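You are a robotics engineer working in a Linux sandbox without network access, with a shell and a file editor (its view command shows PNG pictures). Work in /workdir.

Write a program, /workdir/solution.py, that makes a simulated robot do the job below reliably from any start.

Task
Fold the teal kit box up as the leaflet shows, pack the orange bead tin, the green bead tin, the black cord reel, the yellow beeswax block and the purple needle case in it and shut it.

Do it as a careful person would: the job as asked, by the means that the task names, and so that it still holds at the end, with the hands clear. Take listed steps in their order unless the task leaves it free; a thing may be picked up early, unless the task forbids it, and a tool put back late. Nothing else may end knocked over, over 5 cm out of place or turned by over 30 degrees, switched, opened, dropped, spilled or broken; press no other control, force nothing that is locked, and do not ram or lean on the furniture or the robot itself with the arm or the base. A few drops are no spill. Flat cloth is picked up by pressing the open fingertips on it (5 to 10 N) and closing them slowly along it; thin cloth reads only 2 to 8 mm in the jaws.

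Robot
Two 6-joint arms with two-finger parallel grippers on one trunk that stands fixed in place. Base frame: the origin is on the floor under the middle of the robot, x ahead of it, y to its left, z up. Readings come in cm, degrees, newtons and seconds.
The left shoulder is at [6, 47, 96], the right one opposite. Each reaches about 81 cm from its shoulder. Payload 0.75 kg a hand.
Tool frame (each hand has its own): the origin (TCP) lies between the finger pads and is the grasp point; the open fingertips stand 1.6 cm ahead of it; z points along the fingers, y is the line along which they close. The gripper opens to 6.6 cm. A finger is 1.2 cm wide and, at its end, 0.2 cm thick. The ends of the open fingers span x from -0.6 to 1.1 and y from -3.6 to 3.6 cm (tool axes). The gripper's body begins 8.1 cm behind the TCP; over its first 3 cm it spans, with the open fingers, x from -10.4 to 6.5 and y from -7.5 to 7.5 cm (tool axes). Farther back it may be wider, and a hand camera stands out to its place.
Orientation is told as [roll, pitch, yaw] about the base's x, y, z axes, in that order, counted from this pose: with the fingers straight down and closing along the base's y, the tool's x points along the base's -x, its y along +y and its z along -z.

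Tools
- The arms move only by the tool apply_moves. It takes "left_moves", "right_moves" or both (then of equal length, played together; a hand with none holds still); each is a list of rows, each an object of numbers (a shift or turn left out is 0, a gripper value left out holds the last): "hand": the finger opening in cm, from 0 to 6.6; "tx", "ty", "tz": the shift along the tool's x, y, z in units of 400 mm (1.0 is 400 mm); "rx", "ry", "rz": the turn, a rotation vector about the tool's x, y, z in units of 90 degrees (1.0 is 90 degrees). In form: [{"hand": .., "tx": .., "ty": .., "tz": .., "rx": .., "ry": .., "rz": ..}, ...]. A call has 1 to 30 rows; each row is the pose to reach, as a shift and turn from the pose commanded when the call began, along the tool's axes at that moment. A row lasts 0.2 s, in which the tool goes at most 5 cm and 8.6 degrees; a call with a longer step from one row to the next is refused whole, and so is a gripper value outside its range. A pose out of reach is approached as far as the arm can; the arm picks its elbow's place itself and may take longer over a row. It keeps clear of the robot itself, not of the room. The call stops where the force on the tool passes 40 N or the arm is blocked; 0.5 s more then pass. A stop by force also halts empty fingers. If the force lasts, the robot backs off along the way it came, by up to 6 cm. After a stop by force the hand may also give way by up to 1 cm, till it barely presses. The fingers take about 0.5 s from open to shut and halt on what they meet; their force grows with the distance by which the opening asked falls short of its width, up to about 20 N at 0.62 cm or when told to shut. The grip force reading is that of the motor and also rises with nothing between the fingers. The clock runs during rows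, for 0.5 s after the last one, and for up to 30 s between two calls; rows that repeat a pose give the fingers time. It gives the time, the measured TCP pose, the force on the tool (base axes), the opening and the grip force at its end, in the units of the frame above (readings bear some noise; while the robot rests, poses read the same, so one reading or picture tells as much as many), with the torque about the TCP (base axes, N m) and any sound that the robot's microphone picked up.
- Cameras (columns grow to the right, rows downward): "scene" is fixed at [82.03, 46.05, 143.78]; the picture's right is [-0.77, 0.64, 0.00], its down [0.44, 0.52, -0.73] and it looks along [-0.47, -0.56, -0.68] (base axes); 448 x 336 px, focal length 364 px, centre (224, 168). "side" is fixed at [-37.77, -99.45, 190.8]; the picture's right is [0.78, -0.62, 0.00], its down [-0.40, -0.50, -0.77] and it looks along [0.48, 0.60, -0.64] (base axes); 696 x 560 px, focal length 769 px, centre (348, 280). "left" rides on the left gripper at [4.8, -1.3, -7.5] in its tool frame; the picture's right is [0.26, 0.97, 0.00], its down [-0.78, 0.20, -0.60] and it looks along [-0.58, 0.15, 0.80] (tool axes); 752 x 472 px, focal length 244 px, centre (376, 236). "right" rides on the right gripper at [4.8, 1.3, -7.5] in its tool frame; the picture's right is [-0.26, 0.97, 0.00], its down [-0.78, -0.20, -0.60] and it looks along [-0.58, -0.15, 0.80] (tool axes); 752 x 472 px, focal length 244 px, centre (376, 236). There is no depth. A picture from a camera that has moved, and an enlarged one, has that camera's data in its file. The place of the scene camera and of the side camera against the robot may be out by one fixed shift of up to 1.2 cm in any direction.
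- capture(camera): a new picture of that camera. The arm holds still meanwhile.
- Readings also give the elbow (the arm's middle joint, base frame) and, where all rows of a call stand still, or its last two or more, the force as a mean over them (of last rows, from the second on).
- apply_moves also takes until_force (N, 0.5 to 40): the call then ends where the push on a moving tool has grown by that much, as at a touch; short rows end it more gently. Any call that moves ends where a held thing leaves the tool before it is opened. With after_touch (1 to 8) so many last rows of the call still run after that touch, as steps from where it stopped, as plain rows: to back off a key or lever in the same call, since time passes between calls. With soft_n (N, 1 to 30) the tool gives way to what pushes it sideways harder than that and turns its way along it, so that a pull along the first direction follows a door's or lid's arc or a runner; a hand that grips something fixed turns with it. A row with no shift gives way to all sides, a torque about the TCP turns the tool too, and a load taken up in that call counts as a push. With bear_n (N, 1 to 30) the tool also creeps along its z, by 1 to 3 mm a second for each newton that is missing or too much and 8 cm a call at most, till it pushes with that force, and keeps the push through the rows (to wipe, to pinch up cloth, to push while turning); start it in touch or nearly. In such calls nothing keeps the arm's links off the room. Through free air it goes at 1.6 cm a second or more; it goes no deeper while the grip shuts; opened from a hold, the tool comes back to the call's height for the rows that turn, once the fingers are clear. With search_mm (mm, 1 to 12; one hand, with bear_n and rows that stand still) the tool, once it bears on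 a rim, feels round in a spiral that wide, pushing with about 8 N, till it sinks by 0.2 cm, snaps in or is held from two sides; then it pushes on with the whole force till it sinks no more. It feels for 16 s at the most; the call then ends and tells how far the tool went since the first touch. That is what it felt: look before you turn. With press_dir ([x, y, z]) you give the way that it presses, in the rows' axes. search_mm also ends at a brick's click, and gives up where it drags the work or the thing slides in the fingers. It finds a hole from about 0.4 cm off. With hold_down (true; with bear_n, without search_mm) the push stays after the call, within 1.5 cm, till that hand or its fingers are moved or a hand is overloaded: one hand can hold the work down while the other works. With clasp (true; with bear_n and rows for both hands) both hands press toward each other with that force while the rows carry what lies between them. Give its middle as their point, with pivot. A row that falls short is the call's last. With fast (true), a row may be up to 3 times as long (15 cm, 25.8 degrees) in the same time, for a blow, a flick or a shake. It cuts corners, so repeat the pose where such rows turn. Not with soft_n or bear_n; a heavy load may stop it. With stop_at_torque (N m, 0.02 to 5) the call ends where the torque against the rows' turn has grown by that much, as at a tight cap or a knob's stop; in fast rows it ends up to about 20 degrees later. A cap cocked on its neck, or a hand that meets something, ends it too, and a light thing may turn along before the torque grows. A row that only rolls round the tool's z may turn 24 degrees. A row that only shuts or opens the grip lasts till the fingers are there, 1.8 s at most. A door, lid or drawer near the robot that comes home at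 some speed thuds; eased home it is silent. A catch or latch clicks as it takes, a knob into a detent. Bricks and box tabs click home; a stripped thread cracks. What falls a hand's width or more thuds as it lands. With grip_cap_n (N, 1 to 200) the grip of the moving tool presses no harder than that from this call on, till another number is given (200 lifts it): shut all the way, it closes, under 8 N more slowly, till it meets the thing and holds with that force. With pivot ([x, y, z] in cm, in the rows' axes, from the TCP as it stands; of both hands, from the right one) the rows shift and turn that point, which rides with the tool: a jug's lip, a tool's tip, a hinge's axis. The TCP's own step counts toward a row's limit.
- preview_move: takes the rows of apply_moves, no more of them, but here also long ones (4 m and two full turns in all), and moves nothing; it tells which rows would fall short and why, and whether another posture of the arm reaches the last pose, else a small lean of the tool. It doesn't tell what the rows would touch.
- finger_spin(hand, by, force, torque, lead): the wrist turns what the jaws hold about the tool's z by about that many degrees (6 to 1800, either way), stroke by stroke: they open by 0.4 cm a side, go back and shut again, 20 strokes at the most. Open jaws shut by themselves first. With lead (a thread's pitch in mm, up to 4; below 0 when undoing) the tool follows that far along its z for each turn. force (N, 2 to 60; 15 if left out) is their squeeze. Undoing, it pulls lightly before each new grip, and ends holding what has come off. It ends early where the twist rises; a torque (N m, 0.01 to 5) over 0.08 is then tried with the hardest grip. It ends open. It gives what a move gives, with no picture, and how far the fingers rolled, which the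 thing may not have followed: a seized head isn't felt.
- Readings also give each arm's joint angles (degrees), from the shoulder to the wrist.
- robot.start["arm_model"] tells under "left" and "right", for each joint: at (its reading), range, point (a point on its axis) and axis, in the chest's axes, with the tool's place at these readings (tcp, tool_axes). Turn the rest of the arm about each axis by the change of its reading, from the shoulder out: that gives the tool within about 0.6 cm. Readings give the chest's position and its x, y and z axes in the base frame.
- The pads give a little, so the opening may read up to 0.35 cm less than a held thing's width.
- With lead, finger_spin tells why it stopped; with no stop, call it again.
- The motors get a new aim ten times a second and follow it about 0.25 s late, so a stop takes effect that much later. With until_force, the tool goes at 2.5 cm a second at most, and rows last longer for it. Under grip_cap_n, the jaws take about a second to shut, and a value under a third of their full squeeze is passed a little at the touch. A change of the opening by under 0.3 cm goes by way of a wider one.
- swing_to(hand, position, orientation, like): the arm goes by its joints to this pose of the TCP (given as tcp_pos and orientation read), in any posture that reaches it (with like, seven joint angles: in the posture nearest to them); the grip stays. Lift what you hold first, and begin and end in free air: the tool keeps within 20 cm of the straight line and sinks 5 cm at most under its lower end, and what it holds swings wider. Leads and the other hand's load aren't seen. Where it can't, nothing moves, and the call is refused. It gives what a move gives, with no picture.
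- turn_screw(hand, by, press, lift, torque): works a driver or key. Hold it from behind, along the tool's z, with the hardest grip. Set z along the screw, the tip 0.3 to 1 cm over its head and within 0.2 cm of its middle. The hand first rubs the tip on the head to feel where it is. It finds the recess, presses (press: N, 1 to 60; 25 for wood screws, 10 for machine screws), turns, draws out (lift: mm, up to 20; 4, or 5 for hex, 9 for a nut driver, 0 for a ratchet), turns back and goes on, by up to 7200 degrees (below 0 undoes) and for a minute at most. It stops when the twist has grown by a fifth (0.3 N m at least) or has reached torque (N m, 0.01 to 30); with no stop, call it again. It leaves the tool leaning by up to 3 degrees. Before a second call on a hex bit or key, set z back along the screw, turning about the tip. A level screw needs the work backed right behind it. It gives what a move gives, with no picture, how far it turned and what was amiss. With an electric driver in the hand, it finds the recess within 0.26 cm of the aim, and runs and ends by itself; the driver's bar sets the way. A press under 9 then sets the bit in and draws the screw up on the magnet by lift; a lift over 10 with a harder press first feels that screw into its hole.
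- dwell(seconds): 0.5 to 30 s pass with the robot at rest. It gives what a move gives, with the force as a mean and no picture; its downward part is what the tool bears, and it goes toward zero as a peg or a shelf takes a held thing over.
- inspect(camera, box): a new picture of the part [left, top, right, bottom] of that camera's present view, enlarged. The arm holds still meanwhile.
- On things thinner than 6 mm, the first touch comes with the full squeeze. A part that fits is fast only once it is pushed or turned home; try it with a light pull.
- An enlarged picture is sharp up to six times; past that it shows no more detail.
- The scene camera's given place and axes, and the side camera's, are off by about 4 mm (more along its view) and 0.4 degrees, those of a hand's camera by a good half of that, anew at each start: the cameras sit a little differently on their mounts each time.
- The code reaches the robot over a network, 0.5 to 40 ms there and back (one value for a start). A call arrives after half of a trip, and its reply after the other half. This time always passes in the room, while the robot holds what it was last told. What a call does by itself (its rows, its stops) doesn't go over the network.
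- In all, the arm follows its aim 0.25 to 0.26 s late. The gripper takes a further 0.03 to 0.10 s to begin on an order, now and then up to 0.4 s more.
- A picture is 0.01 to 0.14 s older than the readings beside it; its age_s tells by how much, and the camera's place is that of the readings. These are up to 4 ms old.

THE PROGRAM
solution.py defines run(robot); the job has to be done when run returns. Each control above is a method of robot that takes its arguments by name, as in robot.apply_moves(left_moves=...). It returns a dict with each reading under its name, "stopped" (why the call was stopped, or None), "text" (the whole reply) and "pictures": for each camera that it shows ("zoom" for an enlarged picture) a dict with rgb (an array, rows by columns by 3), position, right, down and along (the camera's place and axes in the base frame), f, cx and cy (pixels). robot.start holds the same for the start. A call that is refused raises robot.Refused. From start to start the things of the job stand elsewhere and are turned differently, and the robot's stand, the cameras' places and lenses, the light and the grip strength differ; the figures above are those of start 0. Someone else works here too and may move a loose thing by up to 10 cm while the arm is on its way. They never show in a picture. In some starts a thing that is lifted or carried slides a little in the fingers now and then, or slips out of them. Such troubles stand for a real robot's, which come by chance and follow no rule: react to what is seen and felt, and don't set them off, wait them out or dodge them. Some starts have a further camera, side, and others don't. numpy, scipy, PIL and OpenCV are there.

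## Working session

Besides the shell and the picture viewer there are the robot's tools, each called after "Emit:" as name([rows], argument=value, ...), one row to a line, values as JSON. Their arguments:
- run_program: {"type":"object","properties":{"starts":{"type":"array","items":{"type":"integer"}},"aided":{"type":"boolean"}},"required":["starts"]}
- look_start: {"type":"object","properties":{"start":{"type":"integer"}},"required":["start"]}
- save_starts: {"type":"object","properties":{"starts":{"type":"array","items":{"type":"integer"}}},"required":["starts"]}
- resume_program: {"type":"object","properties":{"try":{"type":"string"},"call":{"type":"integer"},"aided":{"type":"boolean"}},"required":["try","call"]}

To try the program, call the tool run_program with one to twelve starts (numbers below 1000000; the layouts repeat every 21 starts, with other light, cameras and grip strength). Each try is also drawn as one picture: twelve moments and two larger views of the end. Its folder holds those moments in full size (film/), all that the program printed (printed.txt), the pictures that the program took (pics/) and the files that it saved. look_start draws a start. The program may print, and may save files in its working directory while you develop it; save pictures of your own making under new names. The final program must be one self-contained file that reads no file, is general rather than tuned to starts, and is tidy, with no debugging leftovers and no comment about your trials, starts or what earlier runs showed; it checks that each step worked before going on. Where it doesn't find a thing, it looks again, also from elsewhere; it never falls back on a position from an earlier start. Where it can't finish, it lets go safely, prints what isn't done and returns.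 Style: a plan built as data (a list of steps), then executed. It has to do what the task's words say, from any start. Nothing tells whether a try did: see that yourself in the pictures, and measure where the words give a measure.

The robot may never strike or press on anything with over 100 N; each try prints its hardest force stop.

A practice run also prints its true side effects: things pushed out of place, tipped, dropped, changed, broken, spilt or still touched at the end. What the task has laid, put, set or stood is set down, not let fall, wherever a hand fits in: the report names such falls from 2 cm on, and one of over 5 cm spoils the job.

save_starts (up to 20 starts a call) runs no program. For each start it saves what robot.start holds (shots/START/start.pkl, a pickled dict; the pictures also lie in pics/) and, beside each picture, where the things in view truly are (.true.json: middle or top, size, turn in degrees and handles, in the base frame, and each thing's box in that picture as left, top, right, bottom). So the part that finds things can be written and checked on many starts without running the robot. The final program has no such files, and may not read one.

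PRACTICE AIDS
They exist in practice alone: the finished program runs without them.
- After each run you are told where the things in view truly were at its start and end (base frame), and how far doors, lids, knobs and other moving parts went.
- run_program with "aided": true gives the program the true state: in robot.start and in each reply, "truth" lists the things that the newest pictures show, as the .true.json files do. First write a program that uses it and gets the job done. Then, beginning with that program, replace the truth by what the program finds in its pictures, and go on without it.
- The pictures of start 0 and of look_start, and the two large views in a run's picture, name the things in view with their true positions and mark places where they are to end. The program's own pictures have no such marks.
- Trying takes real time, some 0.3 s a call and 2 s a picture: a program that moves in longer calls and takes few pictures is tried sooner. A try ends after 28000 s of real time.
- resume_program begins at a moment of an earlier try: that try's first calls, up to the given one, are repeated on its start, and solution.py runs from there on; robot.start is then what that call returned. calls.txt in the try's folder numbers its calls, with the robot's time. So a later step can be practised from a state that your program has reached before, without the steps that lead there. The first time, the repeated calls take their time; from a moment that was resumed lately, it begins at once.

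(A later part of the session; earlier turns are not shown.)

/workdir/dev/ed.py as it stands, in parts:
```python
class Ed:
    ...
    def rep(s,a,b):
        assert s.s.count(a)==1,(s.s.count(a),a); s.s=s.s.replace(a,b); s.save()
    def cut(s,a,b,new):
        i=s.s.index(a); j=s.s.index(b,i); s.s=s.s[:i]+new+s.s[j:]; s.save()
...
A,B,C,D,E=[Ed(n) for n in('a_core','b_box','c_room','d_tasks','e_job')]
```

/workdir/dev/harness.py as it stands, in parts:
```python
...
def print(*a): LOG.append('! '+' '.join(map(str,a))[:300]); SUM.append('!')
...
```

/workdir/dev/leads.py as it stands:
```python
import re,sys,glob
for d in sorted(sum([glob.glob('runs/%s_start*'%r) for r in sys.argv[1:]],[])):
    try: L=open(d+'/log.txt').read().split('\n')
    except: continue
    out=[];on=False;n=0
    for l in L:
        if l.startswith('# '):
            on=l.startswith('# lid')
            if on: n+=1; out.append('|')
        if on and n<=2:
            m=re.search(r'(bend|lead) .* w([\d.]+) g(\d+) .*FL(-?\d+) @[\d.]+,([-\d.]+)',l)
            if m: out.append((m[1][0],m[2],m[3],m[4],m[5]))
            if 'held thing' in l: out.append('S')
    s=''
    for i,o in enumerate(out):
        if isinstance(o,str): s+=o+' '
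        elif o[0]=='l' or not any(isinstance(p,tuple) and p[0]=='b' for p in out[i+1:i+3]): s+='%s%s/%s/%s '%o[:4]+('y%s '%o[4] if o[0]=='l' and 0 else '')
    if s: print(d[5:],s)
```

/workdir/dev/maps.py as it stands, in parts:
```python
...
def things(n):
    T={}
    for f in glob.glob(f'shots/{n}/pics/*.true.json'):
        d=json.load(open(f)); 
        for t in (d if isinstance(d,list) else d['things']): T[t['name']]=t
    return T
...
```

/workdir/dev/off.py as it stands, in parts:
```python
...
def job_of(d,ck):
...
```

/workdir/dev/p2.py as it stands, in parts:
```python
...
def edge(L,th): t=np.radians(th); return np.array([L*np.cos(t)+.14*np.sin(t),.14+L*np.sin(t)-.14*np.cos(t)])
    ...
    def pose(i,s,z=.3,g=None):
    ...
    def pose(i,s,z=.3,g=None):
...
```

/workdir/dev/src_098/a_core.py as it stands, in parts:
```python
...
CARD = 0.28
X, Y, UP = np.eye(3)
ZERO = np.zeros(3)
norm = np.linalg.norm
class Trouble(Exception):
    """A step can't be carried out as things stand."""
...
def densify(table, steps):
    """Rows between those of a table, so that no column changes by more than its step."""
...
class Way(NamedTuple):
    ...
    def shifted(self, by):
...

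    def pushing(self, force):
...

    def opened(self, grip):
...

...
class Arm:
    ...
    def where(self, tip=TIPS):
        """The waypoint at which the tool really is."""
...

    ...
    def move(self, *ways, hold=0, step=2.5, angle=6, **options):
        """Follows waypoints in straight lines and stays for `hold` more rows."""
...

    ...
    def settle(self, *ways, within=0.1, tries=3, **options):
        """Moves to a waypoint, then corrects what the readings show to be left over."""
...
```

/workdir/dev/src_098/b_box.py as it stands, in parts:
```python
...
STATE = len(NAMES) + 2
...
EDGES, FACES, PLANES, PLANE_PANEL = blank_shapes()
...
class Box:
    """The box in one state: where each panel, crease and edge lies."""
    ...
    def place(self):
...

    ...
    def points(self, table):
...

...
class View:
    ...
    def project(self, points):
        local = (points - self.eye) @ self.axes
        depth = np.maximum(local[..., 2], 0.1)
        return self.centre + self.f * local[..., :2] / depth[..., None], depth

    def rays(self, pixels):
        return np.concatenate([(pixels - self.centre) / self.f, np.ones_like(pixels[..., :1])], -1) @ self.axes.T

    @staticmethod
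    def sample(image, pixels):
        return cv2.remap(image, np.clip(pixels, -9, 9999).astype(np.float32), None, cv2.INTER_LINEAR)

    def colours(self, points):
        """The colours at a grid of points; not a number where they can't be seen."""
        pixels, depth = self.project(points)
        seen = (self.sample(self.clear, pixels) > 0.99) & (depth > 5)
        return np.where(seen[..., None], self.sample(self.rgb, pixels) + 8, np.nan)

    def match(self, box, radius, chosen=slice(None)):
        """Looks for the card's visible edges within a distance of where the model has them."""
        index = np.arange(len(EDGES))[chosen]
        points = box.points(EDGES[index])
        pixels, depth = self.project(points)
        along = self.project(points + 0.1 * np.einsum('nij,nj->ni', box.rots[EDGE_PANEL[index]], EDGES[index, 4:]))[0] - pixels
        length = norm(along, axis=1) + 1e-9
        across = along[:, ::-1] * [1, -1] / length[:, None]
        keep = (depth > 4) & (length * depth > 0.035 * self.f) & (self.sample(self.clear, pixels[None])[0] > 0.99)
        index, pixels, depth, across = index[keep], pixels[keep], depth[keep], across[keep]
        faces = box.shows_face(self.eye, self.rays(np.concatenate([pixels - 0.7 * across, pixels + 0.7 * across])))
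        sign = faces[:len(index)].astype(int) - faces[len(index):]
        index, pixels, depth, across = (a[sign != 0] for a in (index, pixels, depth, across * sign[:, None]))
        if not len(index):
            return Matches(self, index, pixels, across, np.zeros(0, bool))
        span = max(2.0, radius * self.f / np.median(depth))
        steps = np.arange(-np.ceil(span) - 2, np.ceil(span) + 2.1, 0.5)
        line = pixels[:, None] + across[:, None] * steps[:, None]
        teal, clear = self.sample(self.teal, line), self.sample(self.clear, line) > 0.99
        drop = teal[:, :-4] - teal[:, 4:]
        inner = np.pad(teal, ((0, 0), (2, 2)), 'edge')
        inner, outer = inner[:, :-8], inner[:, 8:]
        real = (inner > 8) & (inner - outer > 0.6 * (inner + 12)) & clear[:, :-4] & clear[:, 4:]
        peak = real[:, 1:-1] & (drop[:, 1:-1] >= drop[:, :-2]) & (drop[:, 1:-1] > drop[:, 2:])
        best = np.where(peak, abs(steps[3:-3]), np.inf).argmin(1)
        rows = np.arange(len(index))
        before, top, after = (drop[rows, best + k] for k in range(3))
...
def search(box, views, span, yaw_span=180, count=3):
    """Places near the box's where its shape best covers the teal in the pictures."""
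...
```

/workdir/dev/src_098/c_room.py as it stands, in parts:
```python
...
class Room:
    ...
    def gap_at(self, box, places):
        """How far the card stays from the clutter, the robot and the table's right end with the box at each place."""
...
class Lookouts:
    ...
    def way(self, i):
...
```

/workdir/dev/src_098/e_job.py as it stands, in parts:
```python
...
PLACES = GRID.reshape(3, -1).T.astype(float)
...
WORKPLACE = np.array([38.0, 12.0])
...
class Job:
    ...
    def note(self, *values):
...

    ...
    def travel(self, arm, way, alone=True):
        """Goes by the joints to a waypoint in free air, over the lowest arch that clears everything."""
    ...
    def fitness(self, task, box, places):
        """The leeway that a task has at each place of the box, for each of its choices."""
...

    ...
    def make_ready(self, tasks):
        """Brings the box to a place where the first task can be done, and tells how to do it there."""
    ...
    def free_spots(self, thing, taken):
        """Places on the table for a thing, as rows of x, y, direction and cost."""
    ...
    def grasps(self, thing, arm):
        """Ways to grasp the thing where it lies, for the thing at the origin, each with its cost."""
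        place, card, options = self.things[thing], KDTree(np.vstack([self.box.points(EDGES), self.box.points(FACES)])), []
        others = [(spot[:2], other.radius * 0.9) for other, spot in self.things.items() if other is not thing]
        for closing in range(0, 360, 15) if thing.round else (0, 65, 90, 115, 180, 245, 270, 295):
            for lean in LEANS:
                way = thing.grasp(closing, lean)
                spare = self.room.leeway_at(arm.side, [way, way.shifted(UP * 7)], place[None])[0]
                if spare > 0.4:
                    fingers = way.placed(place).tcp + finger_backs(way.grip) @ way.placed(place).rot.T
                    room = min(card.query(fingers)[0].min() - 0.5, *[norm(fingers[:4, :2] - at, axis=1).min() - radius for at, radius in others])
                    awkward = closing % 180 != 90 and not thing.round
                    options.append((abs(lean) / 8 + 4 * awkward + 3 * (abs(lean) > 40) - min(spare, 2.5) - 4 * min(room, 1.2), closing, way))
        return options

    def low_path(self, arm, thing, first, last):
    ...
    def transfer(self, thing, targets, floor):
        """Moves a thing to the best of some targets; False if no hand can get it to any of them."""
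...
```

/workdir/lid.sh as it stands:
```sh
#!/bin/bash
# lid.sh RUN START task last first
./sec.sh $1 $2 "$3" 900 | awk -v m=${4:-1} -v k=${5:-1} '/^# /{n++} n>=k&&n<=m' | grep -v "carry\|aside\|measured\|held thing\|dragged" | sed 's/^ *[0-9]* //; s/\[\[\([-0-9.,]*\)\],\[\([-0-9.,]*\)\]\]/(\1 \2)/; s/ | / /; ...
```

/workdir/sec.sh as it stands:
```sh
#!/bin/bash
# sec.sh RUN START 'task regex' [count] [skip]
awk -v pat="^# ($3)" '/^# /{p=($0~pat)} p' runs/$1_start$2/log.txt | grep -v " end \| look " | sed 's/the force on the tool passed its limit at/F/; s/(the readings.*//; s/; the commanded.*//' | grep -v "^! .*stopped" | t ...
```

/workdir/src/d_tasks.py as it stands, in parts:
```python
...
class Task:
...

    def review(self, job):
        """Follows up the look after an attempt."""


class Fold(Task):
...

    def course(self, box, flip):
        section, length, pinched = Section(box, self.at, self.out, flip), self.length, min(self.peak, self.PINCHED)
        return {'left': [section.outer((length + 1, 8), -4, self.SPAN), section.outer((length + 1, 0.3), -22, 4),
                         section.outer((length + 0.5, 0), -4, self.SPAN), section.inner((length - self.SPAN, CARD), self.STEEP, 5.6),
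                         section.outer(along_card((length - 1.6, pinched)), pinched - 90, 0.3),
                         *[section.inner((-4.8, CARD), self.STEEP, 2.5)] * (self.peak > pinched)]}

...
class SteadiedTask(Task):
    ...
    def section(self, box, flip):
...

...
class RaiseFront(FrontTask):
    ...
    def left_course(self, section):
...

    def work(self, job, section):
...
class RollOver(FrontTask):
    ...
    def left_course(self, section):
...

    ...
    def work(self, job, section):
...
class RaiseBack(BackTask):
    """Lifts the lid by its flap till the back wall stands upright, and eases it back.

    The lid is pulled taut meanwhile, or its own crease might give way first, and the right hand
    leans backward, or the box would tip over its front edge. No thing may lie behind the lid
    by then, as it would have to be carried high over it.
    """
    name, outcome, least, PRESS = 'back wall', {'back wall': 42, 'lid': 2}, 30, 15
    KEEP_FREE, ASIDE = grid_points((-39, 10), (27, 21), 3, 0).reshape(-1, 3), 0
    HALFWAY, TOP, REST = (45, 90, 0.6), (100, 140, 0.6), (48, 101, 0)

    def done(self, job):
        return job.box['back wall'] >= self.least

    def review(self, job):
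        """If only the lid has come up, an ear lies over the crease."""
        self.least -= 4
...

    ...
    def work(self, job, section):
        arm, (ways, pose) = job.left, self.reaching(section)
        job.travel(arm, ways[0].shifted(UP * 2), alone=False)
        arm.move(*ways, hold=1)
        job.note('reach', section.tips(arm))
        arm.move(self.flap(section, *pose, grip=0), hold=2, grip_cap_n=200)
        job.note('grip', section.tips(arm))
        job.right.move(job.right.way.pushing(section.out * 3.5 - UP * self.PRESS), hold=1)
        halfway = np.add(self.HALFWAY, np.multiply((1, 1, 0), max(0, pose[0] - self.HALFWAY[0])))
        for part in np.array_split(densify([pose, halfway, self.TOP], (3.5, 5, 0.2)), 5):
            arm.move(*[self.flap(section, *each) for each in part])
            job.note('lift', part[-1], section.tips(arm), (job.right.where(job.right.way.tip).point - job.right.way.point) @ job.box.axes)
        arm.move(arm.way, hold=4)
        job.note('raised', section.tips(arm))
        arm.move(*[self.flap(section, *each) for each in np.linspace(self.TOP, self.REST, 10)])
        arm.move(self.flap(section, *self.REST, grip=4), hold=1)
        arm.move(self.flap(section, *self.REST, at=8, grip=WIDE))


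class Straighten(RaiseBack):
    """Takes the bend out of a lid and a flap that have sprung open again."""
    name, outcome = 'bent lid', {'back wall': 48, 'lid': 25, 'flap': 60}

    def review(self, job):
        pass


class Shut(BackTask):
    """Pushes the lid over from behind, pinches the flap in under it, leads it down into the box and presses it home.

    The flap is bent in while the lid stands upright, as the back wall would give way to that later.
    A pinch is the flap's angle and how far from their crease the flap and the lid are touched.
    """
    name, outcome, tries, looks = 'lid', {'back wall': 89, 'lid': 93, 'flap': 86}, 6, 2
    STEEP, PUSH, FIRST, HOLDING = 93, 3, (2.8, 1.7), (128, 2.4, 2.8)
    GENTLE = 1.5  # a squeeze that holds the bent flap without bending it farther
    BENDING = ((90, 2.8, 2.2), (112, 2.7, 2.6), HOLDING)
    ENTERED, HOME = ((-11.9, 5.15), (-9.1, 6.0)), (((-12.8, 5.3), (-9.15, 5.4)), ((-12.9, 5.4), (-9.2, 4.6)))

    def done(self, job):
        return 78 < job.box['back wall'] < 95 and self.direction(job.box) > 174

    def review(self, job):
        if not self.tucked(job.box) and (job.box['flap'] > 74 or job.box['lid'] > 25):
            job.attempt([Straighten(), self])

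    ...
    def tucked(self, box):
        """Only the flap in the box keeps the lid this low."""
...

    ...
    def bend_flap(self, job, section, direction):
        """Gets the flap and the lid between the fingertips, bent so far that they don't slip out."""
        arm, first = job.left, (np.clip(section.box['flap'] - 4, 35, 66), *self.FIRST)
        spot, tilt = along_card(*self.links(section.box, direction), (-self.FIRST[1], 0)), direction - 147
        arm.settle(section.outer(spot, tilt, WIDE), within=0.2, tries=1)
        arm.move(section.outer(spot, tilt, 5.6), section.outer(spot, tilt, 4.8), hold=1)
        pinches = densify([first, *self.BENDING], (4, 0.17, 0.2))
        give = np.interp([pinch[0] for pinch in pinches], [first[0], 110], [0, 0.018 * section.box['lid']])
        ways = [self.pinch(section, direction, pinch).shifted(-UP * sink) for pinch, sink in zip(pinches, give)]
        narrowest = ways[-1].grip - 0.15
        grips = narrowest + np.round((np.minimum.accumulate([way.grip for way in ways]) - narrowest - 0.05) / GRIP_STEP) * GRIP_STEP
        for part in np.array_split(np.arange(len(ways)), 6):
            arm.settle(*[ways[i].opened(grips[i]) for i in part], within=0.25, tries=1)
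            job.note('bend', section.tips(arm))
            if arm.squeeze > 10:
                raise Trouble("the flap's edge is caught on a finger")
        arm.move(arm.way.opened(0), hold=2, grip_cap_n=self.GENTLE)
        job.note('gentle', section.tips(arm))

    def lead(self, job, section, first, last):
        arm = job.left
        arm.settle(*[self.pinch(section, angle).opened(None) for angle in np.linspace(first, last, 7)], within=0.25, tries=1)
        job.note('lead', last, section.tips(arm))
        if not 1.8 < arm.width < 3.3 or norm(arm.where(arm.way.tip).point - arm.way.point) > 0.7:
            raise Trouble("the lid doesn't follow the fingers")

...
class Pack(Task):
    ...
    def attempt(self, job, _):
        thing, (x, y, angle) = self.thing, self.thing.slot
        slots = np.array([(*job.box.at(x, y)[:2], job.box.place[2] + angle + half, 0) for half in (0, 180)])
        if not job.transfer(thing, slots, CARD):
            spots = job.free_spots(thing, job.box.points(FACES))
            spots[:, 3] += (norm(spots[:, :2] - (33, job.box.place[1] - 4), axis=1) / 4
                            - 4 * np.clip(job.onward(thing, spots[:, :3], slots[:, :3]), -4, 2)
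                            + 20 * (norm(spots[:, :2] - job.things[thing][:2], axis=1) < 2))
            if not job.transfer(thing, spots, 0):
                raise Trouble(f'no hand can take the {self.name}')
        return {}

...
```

```bash
cd /workdir && for s in 27 33 35 36 37 38 42 43 44 45; do echo -n "$s: "; ./sec.sh 100 $s 'back wall' 300 | grep -E "^ +[0-9]+ (lift|raised)|^! " | sed -E 's/.*(\[[-0-9.,]+\]) w.*LID(-?[0-9]+) FL([0-9]+) .* t([0-9]+)/L\2 t\4 \1/; s/.*raised.*LID(-?[0-9]+) FL([0-9]+) .* t([0-9]+)/R L\1 F\2 t\3/; s/\[[-0-9.]+,([-0-9.]+),[-0-9.]+\]/y\1;/' | tr '\n' ' ' | cut -c1-330; echo; done; ./lid.sh 100 43 'lid' 3 1 | sed 's/@.*//' | grep -v "^= est" | cut -c1-100 | tail -n +8 | head -64
```

```text
27: L5 t4 y-0.04; L12 t6 y-0.04; L14 t5 y-0.04; L13 t3 y-0.04; L9 t3 y-0.04; R L9 F38 t3 

33: L5 t4 y-0.05; L12 t6 y-0.05; L13 t5 y-0.05; L12 t4 y-0.05; L10 t4 y-0.05; R L10 F36 t4 

35: L8 t0 y-0.48; L12 t2 y-0.48; L11 t3 y-0.48; L11 t3 y-0.48; L9 t4 y-0.48; R L9 F36 t4 

36: L6 t3 y0.01; L11 t4 y0.01; L13 t3 y0.01; L12 t3 y0.01; L10 t3 y0.01; R L10 F36 t3 

37: L8 t1 y0.15; L10 t2 y0.15; L10 t3 y0.15; L10 t2 y0.15; L10 t2 y0.15; R L10 F38 t2 

38: ! back wall: the orange bead tin isn't in the hand ! back wall: the orange bead tin isn't in the hand L6 t3 y0.15; L11 t5 y0.15; L12 t4 y0.15; L11 t4 y0.15; L9 t4 y0.15; R L9 F36 t5 

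42: L9 t0 y-0.23; L11 t2 y-0.23; L11 t2 y-0.23; L10 t2 y-0.23; L11 t3 y-0.23; R L12 F34 t3 

43: L7 t1 y-0.16; L11 t4 y-0.16; L12 t3 y-0.16; L11 t4 y-0.16; L11 t5 y-0.16; R L11 F33 t5 

44: L7 t3 y-0.07; L13 t8 y-0.07; L27 t7 y-0.07; L31 t6 y-0.07; L27 t5 y-0.07; R L26 F33 t5 

45: L8 t0 y-0.13; L11 t1 y-0.13; L11 t2 y-0.13; L10 t3 y-0.13; L9 t3 y-0.13; R L9 F37 t3 

bend (-3.0,15.3 -0.5,13.9) w2.8 g1 F4/15 BW40 LID8 FL108 
bend (-2.5,15.0 -0.4,13.7) w2.4 g2 F6/16 BW40 LID8 FL120 
gentle (-2.5,15.0 -0.4,13.7) w2.4 g2 F6/17 BW40 LID8 FL121 
lead 126 (-7.5,11.7 -5.0,11.8) w2.4 g3 F3/16 BW40 LID32 FL131 
lead 144 (-9.4,9.1 -7.1,10.0) w2.4 g2 F2/16 BW40 LID50 FL131 
lead 158 (-10.2,6.6 -8.2,7.9) w2.4 g3 F3/-4 BW40 LID66 FL130 
spoil (-10.0,6.9 -8.5,7.9) w1.7 g3 F-2/-1 BW40 LID66 FL147 
lead 168 (-10.6,5.2 -8.9,6.7) w2.2 g3 F3/0 BW40 LID75 FL135 
home (-11.9,4.9 -9.1,5.8) w2.9 g0 F-1/0 BW40 LID82 FL94 
home (-12.6,5.1 -9.0,5.2) w3.6 g1 F-0/0 BW40 LID85 FL94 
home (-12.7,5.2 -9.2,4.5) w3.6 g0 F-1/1 BW40 LID89 FL91 
pressed (-12.4,4.7 -8.9,3.9) w3.5 g0 F3/1 BW40 LID94 FL86 
# lid call 839 t=1359
hold [-0.0,0.0,-0.4] 19.3 w3.5 g0 F19/2 BW36 LID32 FL51 
over (-2.1,16.8 2.5,12.2) w6.5 g0 F2/18 BW36 LID43 FL52 
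bend (-0.1,16.0 2.4,12.8) w4.0 g0 F-5/18 BW36 LID48 FL69 
bend (-0.5,15.6 2.4,12.9) w4.0 g1 F-3/18 BW36 LID48 FL75 
bend (-0.5,14.7 2.3,12.6) w3.5 g0 F-2/19 BW36 LID53 FL88 
bend (-0.3,14.0 2.3,12.4) w3.1 g1 F1/18 BW36 LID58 FL97 
bend (-0.0,13.4 2.4,12.0) w2.8 g1 F2/18 BW36 LID64 FL104 
bend (0.3,13.2 2.4,11.9) w2.4 g1 F2/19 BW36 LID69 FL106 
gentle (0.3,13.2 2.4,11.9) w2.4 g2 F4/18 BW36 LID69 FL106 
lead 126 (-6.1,11.4 -4.1,11.5) w1.9 g3 F6/19 BW36 LID76 FL106 
lead 144 (-8.6,9.0 -7.1,9.6) w1.5 g1 F2/18 BW36 LID90 FL88 
! lid: the lid doesn't follow the fingers
# lid call 911 t=1458
hold [-0.2,-0.1,-0.4] 19.5 w3.4 g0 F20/2 BW34 LID40 FL50 
over (-1.9,16.8 2.7,12.3) w6.5 g0 F3/18 BW34 LID48 FL50 
bend (0.2,15.8 2.7,12.7) w3.9 g0 F-4/19 BW34 LID53 FL66 
bend (-0.1,15.3 2.6,12.6) w3.9 g0 F-2/20 BW34 LID55 FL72 
bend (-0.3,14.4 2.5,12.3) w3.5 g0 F-4/19 BW34 LID60 FL85 
bend (-0.3,13.7 2.7,11.8) w3.5 g0 F-2/19 BW34 LID64 FL94 
bend (0.2,13.1 2.5,11.8) w2.6 g2 F0/19 BW34 LID70 FL105 
bend (0.5,13.0 2.6,11.8) w2.4 g2 F5/18 BW34 LID75 FL99 
gentle (0.6,13.0 2.7,11.7) w2.4 g2 F5/18 BW34 LID75 FL99 
lead 126 (-5.6,11.2 -3.5,11.3) w2.0 g2 F3/19 BW34 LID81 FL101 
lead 144 (-8.2,8.9 -6.6,9.5) w1.7 g1 F0/18 BW34 LID91 FL92 
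! lid: the lid doesn't follow the fingers
```

```bash
cd /workdir && python3 dev/leads.py 100 | cut -c1-75; grep -h "^! lid" runs/100_start{36,37,45}/log.txt | head -8; awk '/^# back wall/{p=1} p' runs/100_start38/log.txt | grep -E "^# |^! |route|aside|measured|^= tru" | sed 's/ w[0-9.]* g.*|//; s/FW.*@/@/' | cut -c1-130 | head -50
```

```text
100_start27 | b2.42/1/117 l2.44/2/129 l2.46/2/129 l2.48/3/129 S S S l2.26/3
100_start33 | b2.40/2/126 l2.42/2/131 l2.45/3/131 l2.45/2/131 S S l2.25/3/1
100_start35 | b2.45/2/126 l2.48/2/129 l2.48/2/128 l2.52/3/126 S l2.10/2/139
100_start36 | b2.19/2/130 l1.73/3/146 | b2.19/3/130 l2.13/2/131 l2.16/3/131
100_start37 | b2.44/2/120 l2.44/2/130 l2.44/3/130 l2.48/3/129 S | b2.41/2/1
100_start42 | b2.59/3/122 l2.53/3/128 l2.53/3/127 l2.53/3/126 S S l2.21/3/1
100_start43 | b2.43/2/120 l2.46/3/131 l2.46/2/131 l2.46/3/130 S S l2.27/3/1
100_start44 | S b2.26/3/123 l2.26/3/117 l2.26/3/115 l2.21/1/99 S | b2.44/1/
100_start45 | S b2.42/1/109 l2.44/2/109 l2.43/2/109 l2.42/2/96 S l2.22/2/70
! lid: the lid doesn't follow the fingers
! lid: spoilt
! lid: spoilt
! lid: the lid doesn't follow the fingers
! lid: the lid doesn't follow the fingers
! lid: the lid doesn't follow the fingers
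! lid: the lid doesn't follow the fingers
! lid: the lid doesn't follow the fingers
# back wall call 505 t=905
  505 route [38.0,14.0,-10.0] 1.24 10.69 1 BW-0 LID0 FL68 @53.5,15.4,29 t0
  505 aside yellow beeswax block 272 BW-0 LID0 FL68 @53.5,15.4,29 t0
  508 measured left [59.0,42.09,270.0] [59.2,42.14,90.0] [34.0,-0.41,270.0] BW-0 LID0 FL68 @53.5,15.4,29 t0
  523 aside orange bead tin 248 BW-0 LID0 FL68 @53.5,15.4,29 t0
  526 measured left [31.5,57.09,60.0] [32.05,57.24,180.0] [39.0,2.09,60.0] BW-0 LID0 FL68 @53.5,15.4,29 t0
  STOP stopped in row 8 (left hand): the held thing left the tool; the commanded pose is now the measured one
! back wall: the orange bead tin isn't in the hand
= tru @53.5,15.4,29 t0
# back wall call 548 t=964
  548 route [38.0,14.0,-10.0] 1.24 10.69 1 BW-0 LID0 FL68 @53.5,15.4,29 t0
  548 aside orange bead tin 248 BW-0 LID0 FL68 @53.5,15.4,29 t0
  550 measured left [33.42,52.56,-11.96] [33.52,52.76,180.0] [39.0,2.09,-15.0] BW-0 LID0 FL68 @53.5,15.4,29 t0
! back wall: the orange bead tin isn't in the hand
= tru @53.5,15.4,29 t0
# back wall call 569 t=992
  569 route [38.0,14.0,-10.0] 1.24 10.69 1 BW-0 LID0 FL68 @53.5,15.4,29 t0
  569 aside orange bead tin 248 BW-0 LID0 FL68 @53.5,15.4,29 t0
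  571 measured left [31.5,59.12,19.2] [31.75,59.28,180.0] [39.0,2.09,15.0] BW-0 LID0 FL68 @53.5,15.4,29 t0
  585 route [38.0,14.0,-10.0] 1.24 11.02 1 BW-0 LID0 FL68 @53.5,15.4,29 t0
= tru @37.7,14.0,-11 t0
# yellow beeswax block call 617 t=1065
  619 measured left [34.0,-0.41,270.0] [34.1,-0.76,90.0] [33.95,12.45,-11.15]  @37.7,14.0,-11 t0
= tru @37.7,14.0,-11 t0
# purple needle case call 638 t=1093
  642 measured right [48.15,-4.85,20.3] [48.68,-5.4,24.44] [31.5,-2.91,0.0]  @37.7,14.0,-11 t0
= tru @37.7,14.0,-11 t0
# purple needle case call 662 t=1123
  664 measured left [31.5,-2.91,0.0] [31.85,-2.92,178.45] [40.51,11.17,-11.05]  @37.7,14.0,-11 t0
= tru @37.7,14.0,-11 t0
# orange bead tin call 683 t=1148
  685 measured left [39.0,2.09,15.0] [39.01,2.32,84.29] [33.94,16.75,-341.16]  @37.7,14.0,-11 t0
= tru @37.5,14.1,-11 t0
# green bead tin call 702 t=1174
  704 measured left [56.16,1.52,-72.03] [56.41,1.37,0.0] [42.6,15.09,48.73]  @37.5,14.1,-11 t0
  STOP stopped in row 13 (left hand): the held thing left the tool; the commanded pose is now the measured one
! green bead tin: the green bead tin isn't in the hand
= tru @37.5,14.1,-11 t0
# green bead tin call 733 t=1209
  733 aside green bead tin 1488  @37.5,14.1,-11 t0
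  735 measured right [48.27,9.72,-81.5] None [59.0,-10.41,-135.0]  @37.5,14.1,-11 t0
  737 measured right [48.44,9.71,76.99] None [59.0,-10.41,15.0]  @37.5,14.1,-11 t0
  763 aside green bead tin 2184  @59.8,0.6,-90 t0
  766 measured right [59.0,-10.41,15.0] None [46.5,-10.41,-345.0]  @59.8,0.6,-90 t0
  768 measured right [58.62,-10.5,10.11] [58.92,-10.21,35.54] [46.5,-10.41,15.0]  @59.8,0.6,-90 t0
  788 measured right [46.5,-10.41,15.0] [46.48,-10.97,116.57] [34.0,-2.91,15.0]  @59.8,0.6,-90 t0
= tru @59.8,0.6,-90 t0
# green bead tin call 814 t=1317
  816 measured right [34.12,-3.0,46.0] [34.1,-2.99,116.56] [31.5,-2.91,45.0]  @59.8,0.6,-90 t0
= tru @59.8,0.6,-90 t0
```

```bash
cd /workdir && for s in 36 45; do ./sec.sh 100 $s lid 18 | grep -v "^= \|route" | sed 's/^ *//; s/\[\[\([-0-9.,]*\)\],\[\([-0-9.,]*\)\]\]/(\1 \2)/; s/ | / /' | cut -c1-130; done; grep -n "grip_cap" runs/100_start36/calls.txt | tail -3 | cut -c1-200; grep -n "def grasp" -A 8 src/c_room.py; grep -n "def finger_backs" -A 5 src/*.py
```

```text
# lid call 739 t=1199
747 hold [-0.18,-0.16,-0.19] 20.30 w3.51 g0 F20/2 BW39 LID-0 FL54 @33.9,13.5,-9 t0
752 over (-4.82,18.29 -0.08,13.71) w6.59 g0 F-2/20 BW39 LID5 FL54 @33.9,13.4,-9 t1
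756 bend (-2.63,17.02 -0.02,13.96) w4.02 g0 F-4/18 BW39 LID6 FL76 @33.8,13.2,-9 t0
758 bend (-3.13,16.78 -0.16,14.08) w4.02 g0 F-4/18 BW39 LID7 FL80 @33.8,13.2,-9 t0
759 bend (-3.09,16.11 -0.16,14.03) w3.59 g0 F-3/18 BW39 LID7 FL93 @33.8,13.2,-9 t0
760 bend (-2.95,15.64 -0.18,13.96) w3.24 g1 F-0/18 BW39 LID7 FL103 @33.8,13.2,-9 t0
762 bend (-2.75,15.42 -0.31,14.03) w2.81 g1 F5/18 BW39 LID8 FL110 @33.8,13.2,-9 t0
764 bend (-1.9,14.9 -0.03,13.77) w2.19 g2 F6/18 BW39 LID8 FL130 @33.8,13.2,-9 t0
765 gentle (-1.44,14.4 -0.12,13.61) w1.54 g8 F3/18 BW39 LID5 FL150 @33.8,13.2,-9 t0
768 lead 126 (-7.29,11.86 -5.57,11.92) w1.73 g3 F5/20 BW39 LID35 FL146 @33.8,13.2,-9 t0
! lid: the lid doesn't follow the fingers
# lid call 815 t=1305
823 hold [-0.14,-0.06,-0.17] 20.40 w3.51 g0 F20/2 BW38 LID13 FL60 @40.2,15.4,-12 t0
828 over (-3.55,17.93 1.18,13.34) w6.59 g0 F-2/19 BW38 LID20 FL60 @40.2,15.4,-12 t0
832 bend (-1.61,16.43 1.2,13.56) w4.02 g0 F-4/18 BW38 LID22 FL82 @40.2,15.2,-12 t0
834 bend (-2.02,16.16 1.12,13.65) w4.02 g0 F-4/20 BW38 LID23 FL87 @40.2,15.2,-12 t0
835 bend (-1.85,15.58 1.14,13.54) w3.62 g0 F-3/18 BW38 LID23 FL98 @40.2,15.2,-12 t0
# lid call 741 t=1277
749 hold [0.04,-0.16,-0.17] 23.30 w3.51 g0 F23/1 BW40 LID0 FL53 @35.6,8.1,-40 t0
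754 over (-5.09,18.2 -0.37,13.61) w6.58 g1 F1/21 BW40 LID6 FL53 @35.6,8.2,-40 t0
758 bend (-2.92,16.98 -0.31,13.89) w4.04 g0 F-2/21 BW40 LID7 FL69 @35.6,8.2,-40 t0
760 bend (-3.33,16.72 -0.36,13.98) w4.04 g0 F-4/21 BW40 LID7 FL76 @35.6,8.2,-40 t0
761 bend (-3.28,16.21 -0.32,14.09) w3.64 g1 F-0/21 BW40 LID7 FL87 @35.6,8.2,-40 t0
762 bend (-3.15,15.62 -0.32,13.91) w3.31 g1 F0/22 BW40 LID8 FL100 @35.6,8.2,-40 t0
763 bend (-2.76,15.21 -0.36,13.87) w2.75 g2 F2/21 BW40 LID8 FL113 @35.6,8.2,-40 t0
STOP stopped in row 1 (left hand): the held thing left the tool
768 bend (-2.35,15.5 -0.28,14.25) w2.42 g1 F3/27 BW40 LID8 FL109 @35.7,8.4,-39 t0
769 gentle (-2.34,15.48 -0.27,14.23) w2.42 g2 F3/26 BW40 LID8 FL108 @35.7,8.4,-39 t0
772 lead 126 (-8.11,12.11 -5.67,12.18) w2.44 g2 F4/25 BW40 LID38 FL109 @35.7,8.4,-39 t0
774 lead 144 (-9.83,9.16 -7.55,10.0) w2.43 g2 F4/24 BW40 LID59 FL109 @35.8,8.4,-39 t0
776 lead 158 (-10.19,6.56 -8.18,7.91) w2.42 g2 F2/-4 BW40 LID74 FL96 @36.2,9.1,-41 t0
STOP stopped in row 1 (left hand): the held thing left the tool
778 spoil (-10.04,6.77 -8.58,7.75) w1.76 g0 F2/1 BW40 LID76 FL78 @36.6,9.5,-41 t0
782 lead 168 (-10.49,5.85 -8.9,7.4) w2.22 g2 F22/0 BW40 LID80 FL70 @36.6,9.5,-41 t0
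! lid: the lid doesn't follow the fingers
27:    def grasp(self, closing, lean):
28-        """The hand round this thing at the origin, closing in a direction and leaning across it."""
29-        rot = turn(level(closing) * lean) @ aim_tool(-UP, level(closing))
30-        span = self.width if self.round else np.interp(abs(cos(closing)), [0, 1], [self.width, self.length])
31-        return Way(on_table(ZERO, 0.55 + 0.6 * abs(sin(lean))), rot, grip=min(WIDE, span + 2))
32-
33-
34-THINGS = [Thing('yellow beeswax block', 4.0, 2.8, 1.8, (-79, 12), (0.45, 3), (-3.7, -2.0, 0)),
35-          Thing('purple needle case', 5.8, 2.0, 1.7, (66, 20), (0.25, 3), (3.0, -2.0, 0)),
src/c_room.py:117:def finger_backs(width):
src/c_room.py-118-    """Points on the backs of the opened fingers, from their ends up."""
src/c_room.py-119-    return np.array([(x, side * (width / 2 + 0.2 + 0.3 * up), TIP - up) for up in (0, 2, 4) for side in (1, -1) for x in (-0.6, 0.8)])
src/c_room.py-120-
src/c_room.py-121-
src/c_room.py-122-HAND_BODY = np.array(block((-2.7, 1.9), (-7.6, 7.6), (-7.1, -9.9)) + block((6.6,), (-3.3, 3.3), (-6.8,))
```

```bash
cd /workdir && cp -r src dev/src_100 && PYTHONPATH=dev python3 - <<'E'
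from ed import *
D.cut('''    def course(self, box, flip):
        hold = self.hold(box)''','''    @staticmethod
    def leave(job, aside=0):''','''    @staticmethod
    def near(hold):
        return hold.shifted(UP * 4 - 3 * hold.rot[:, 2])

    def course(self, box, flip):
        hold = self.hold(box)
        return {'right': [self.near(hold), hold], 'left': self.left_course(self.section(box, flip))}

    def attempt(self, job, flip):
        hold = self.hold(job.box)
        job.travel(job.right, self.near(hold))
        if not self.take_hold(job, job.right, hold):
            raise Trouble('the right hand finds no hold on the box')
        expected = self.work(job, self.section(job.box, flip))
        self.leave(job)
        return expected or self.outcome

    def take_hold(self, job, arm, hold):
        for _ in range(3):
            arm.settle(hold.shifted(UP * 0.8), within=0.08, tries=4)
            arm.move(hold.pushing(-UP * self.PRESS), hold=2)
            job.note('hold', arm.where(hold.tip).point - hold.point, arm.load)
            if arm.where(hold.tip).point[2] > hold.point[2] - 0.8:
                return True
            arm.move(hold.shifted(UP * 0.8))
            hold = hold.shifted(job.box.axes @ Y * 0.45)
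        return False

''')
D.rep('''    The lid is pulled taut meanwhile, or its own crease might give way first, and the right hand
    leans backward, or the box would tip over its front edge. No thing may lie behind the lid
    by then, as it would have to be carried high over it.
    """
    name, outcome, least, PRESS = 'back wall', {'back wall': 42, 'lid': 2}, 30, 15
''','''    The lid is pulled taut meanwhile, or its own crease might give way first. The right hand pinches
    the side wall, or the box would tip over its front edge. No thing may lie behind the lid
    by then, as it would have to be carried high over it.
    """
    name, outcome, least, HOLD_AT = 'back wall', {'back wall': 42, 'lid': 2}, 30, (8.65, -3.3, 3.3)
''')
D.rep('''    @staticmethod
    def flap(section, lift, direction, pull=0''','''    def take_hold(self, job, arm, hold):
        arm.settle(hold.shifted(UP * 0.6), hold, within=0.15, tries=2)
        arm.move(hold.opened(0), hold=2, grip_cap_n=200)
        arm.move(hold.opened(0).pushing(-UP * self.PRESS), hold=1)
        job.note('hold', (arm.where(hold.tip).point - hold.point) @ job.box.axes, arm.load)
        return 0.06 < arm.width < 0.6

    def leave(self, job):
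        hold = job.right.way.pushing(ZERO)
        job.right.move(hold, hold=1)
        job.right.move(hold.opened(3.5), hold=1)
        job.right.move(self.near(hold).opened(3.5))

    @staticmethod
    def flap(section, lift, direction, pull=0''')
D.rep('''        job.right.move(job.right.way.pushing(section.out * 3.5 - UP * self.PRESS), hold=1)
        halfway = np.add(self.HALFWAY, np.multiply((1, 1, 0), max(0, pose[0] - self.HALFWAY[0])))
        for part in np.array_split(densify([pose, halfway, self.TOP], (3.5, 5, 0.2)), 5):''','''        poses = [pose, *[self.HALFWAY] * (pose[0] < self.HALFWAY[0] - 10), self.TOP]
        for part in np.array_split(densify(poses, (4, 5, 0.2)), 4):''')
D.rep("*[self.HALFWAY] * (pose[0] < self.HALFWAY[0] - 10)","*[self.HALFWAY] * int(pose[0] < self.HALFWAY[0] - 10)")
D.rep('''    """Takes the bend out of a lid and a flap that have sprung open again."""
    name, outcome = 'bent lid', {'back wall': 48, 'lid': 25, 'flap': 60}
''','''    """Bends a flap back out that is too far in to hold the lid shut."""
    name, outcome = 'bent flap', {'back wall': 48, 'lid': 30, 'flap': 64}
    TOP, REST = (92, 140, 0.7), (70, 140, -0.3)
''')
D.rep("if not self.tucked(job.box) and (job.box['flap'] > 74 or job.box['lid'] > 25):","if not self.tucked(job.box) and job.box['flap'] > 76:")
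D.rep("    GENTLE = 1.5  # a squeeze that holds the bent flap without bending it farther","    NARROWEST, GENTLE = 1.9, 1.5  # an opening and a squeeze that hold the bent flap without bending it much farther")
D.rep("        arm.move(arm.way.opened(0), hold=2, grip_cap_n=self.GENTLE)","        arm.settle(arm.way.opened(self.NARROWEST), within=0.2, tries=2, grip_cap_n=self.GENTLE)")
D.rep("np.linspace(first, last, 7)], within=0.25, tries=1)","np.linspace(first, last, 7)], within=0.25, tries=2)")
D.rep("if not 1.8 < arm.width < 3.3 or","if not 1.7 < arm.width < 3.3 or")
D.cut('''        if not job.transfer(thing, slots, CARD):''','''    def review(self, job):
        if self.thing not in''','''        if job.transfer(thing, slots, CARD):
            return
        spots = job.free_spots(thing, job.box.points(FACES))
        onward = job.onward(thing, spots[:, :3], slots[:, :3])
        spots[:, 3] += (norm(spots[:, :2] - (33, job.box.place[1] - 4), axis=1) / 4 - 4 * np.clip(onward, -4, 2)
                        + 20 * (norm(spots[:, :2] - job.things[thing][:2], axis=1) < 2))
        if onward.max(initial=0) < 0.4 or norm(job.box.place[:2] - WORKPLACE) > 16:
            job.make_ready([Shut()])
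        elif not job.transfer(thing, spots, 0):
            raise Trouble(f'no hand can take the {self.name}')

''')
E.rep('''                    awkward = closing % 180 != 90 and not thing.round
                    options.append((abs(lean) / 8 + 4 * awkward + 3 * (abs(lean) > 40) - min(spare, 2.5) - 4 * min(room, 1.2), closing, way))''','''                    awkward = closing % 180 != 90 and not thing.round
                    wall_between = card.query(np.linspace(fingers[4], fingers[6], 9))[0].min() < 0.7
                    options.append((abs(lean) / 8 + 4 * awkward + 3 * (abs(lean) > 40) + 30 * wall_between
                                    - min(spare, 2.5) - 4 * min(room, 1.2), closing, way))''')
E
grep -n "^GRIP_STEP\|GRIP_STEP =" src/*.py; grep -n "^FACES\|FACES,.*=\|def .*faces" -A3 src/b_box.py | head -12
cat > /tmp/t.py <<'E'
exec(open('dev/off.py').read())
print(np.median(KDTree(Box([0]*STATE).points(FACES)).query(Box([0]*STATE).points(FACES),2)[0][:,1]))
for s in (27,33,35,36,37,38,43,44,45):
  d='runs/100_start%d'%s; ck=re.search(r'^# back wall call (\d+)',open(d+'/log.txt').read(),re.M)[1]; j=job_of(d,ck); out=[]
  for at in ((5.6,-5.95,4.5),(8.65,-3.3,3.3)):
    T=RaiseBack(); T.HOLD_AT=at; b=j.box; f=np.minimum(j.fitness(T,b,PLACES).max(0),j.room.gap_at(b,PLACES)+.5)
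    out+=[(f>0.8).sum(),(f>2).sum(),[tuple(map(int,p)) for p in PLACES[np.argsort(-f)[:2]]]]
  print(s,*out)
E
python3 /tmp/t.py
```

```text
src/a_core.py:102:WIDE, GRIP_STEP = 6.6, 0.4  # a much smaller change of the opening would go by way of a wider one
77:EDGES, FACES, PLANES, PLANE_PANEL = blank_shapes()
78-EDGE_PANEL = EDGES[:, 0].astype(int)
79-CARRIED = carried_by()
80-
1.3999999999999986
27 51 0 [(34, 12, -10), (36, 8, -20)] 48 0 [(44, 12, -20), (34, 12, -10)]
33 36 0 [(34, 12, -10), (36, 8, -20)] 39 0 [(44, 12, -20), (34, 12, -10)]
35 5 0 [(34, 4, -30), (38, 6, -40)] 3 0 [(34, 4, -30), (34, 8, -40)]
36 46 0 [(34, 12, -10), (36, 8, -20)] 46 0 [(44, 12, -20), (34, 12, -10)]
37 76 8 [(40, 16, -10), (38, 16, -10)] 63 3 [(34, 14, -10), (36, 14, -10)]
38 54 0 [(34, 12, -10), (36, 8, -20)] 50 0 [(44, 12, -20), (34, 12, -10)]
43 7 0 [(34, 4, -30), (36, 16, 0)] 3 0 [(34, 4, -30), (36, 14, 0)]
44 80 10 [(40, 16, -10), (38, 16, -10)] 61 3 [(34, 14, -10), (36, 14, -10)]
45 15 0 [(32, 14, -10), (32, 16, -10)] 14 0 [(32, 16, -10), (32, 14, -10)]
```

```bash
cd /workdir && cp dev/extra_std.py dev/extra.py && ./mk.py 13 2800 && wc -l solution.py src/* && cat mk.py && cat dev/extra.py && ls runs | tail -15
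```

```text
11:29 2359
  2359 solution.py
   350 src/a_core.py
   341 src/b_box.py
   269 src/c_room.py
   739 src/d_tasks.py
   575 src/e_job.py
  4633 total
#!/usr/bin/env python3
"""mk.py final | mk.py STOP [LIMIT] [try:ck ...]"""
import sys,glob,base64,py_compile,os,time,re
os.chdir('/workdir'); s=''.join(open(f).read() for f in sorted(glob.glob('src/*.py')))
if sys.argv[1]!='final':
    a=sys.argv[1:]; cks={}
    for item in a[2:]:
        t,n=item.split(':'); log=open(f'runs/{t}/log.txt').read()
        T=float(re.search(rf'^# .* call {n} t=(\d+)',log,re.M)[1])
        calls=[l.split() for l in open(f'runs/{t}/calls.txt') if l[0].isdigit()]
        c=[int(c[0]) for c in calls if abs(float(c[1])-T)<1.2 and c[3] in('inspect','capture')]
        cks[T]=(c[-1],base64.b64encode(open(f'runs/{t}/ck_{n}.pkl','rb').read()).decode()); print(t,'call',c[-1])
    s+=f'\nSTOP={a[0]}\nLIMIT={a[1] if len(a)>1 else 3000}\nCKS={cks!r}\n'+open('dev/harness.py').read()
    if os.path.exists('dev/extra.py'): s+=open('dev/extra.py').read()
open('solution.py','w').write(s); py_compile.compile('solution.py',doraise=True); print(time.strftime('%H:%M'),len(s.splitlines()))
_n2=Job.note
def _note2(s,*v):
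    if v[0] in('over','pressed') or v[0]=='lead' and v[1] in(126,168):
        r=s.robot.capture(camera='right'); cv2.imwrite('r%d.png'%s.robot.n,r['pictures']['right']['rgb'][::,::,::-1])
    if v[0]=='swept':
        v=(*v,_true(s.robot,['left side','right side']).split('@')[0])
    _n2(s,*v)
Job.note=_note2
099_start33
099_start36
099_start37
099_start38
099_start40
100_start27
100_start33
100_start35
100_start36
100_start37
100_start38
100_start42
100_start43
100_start44
100_start45
```

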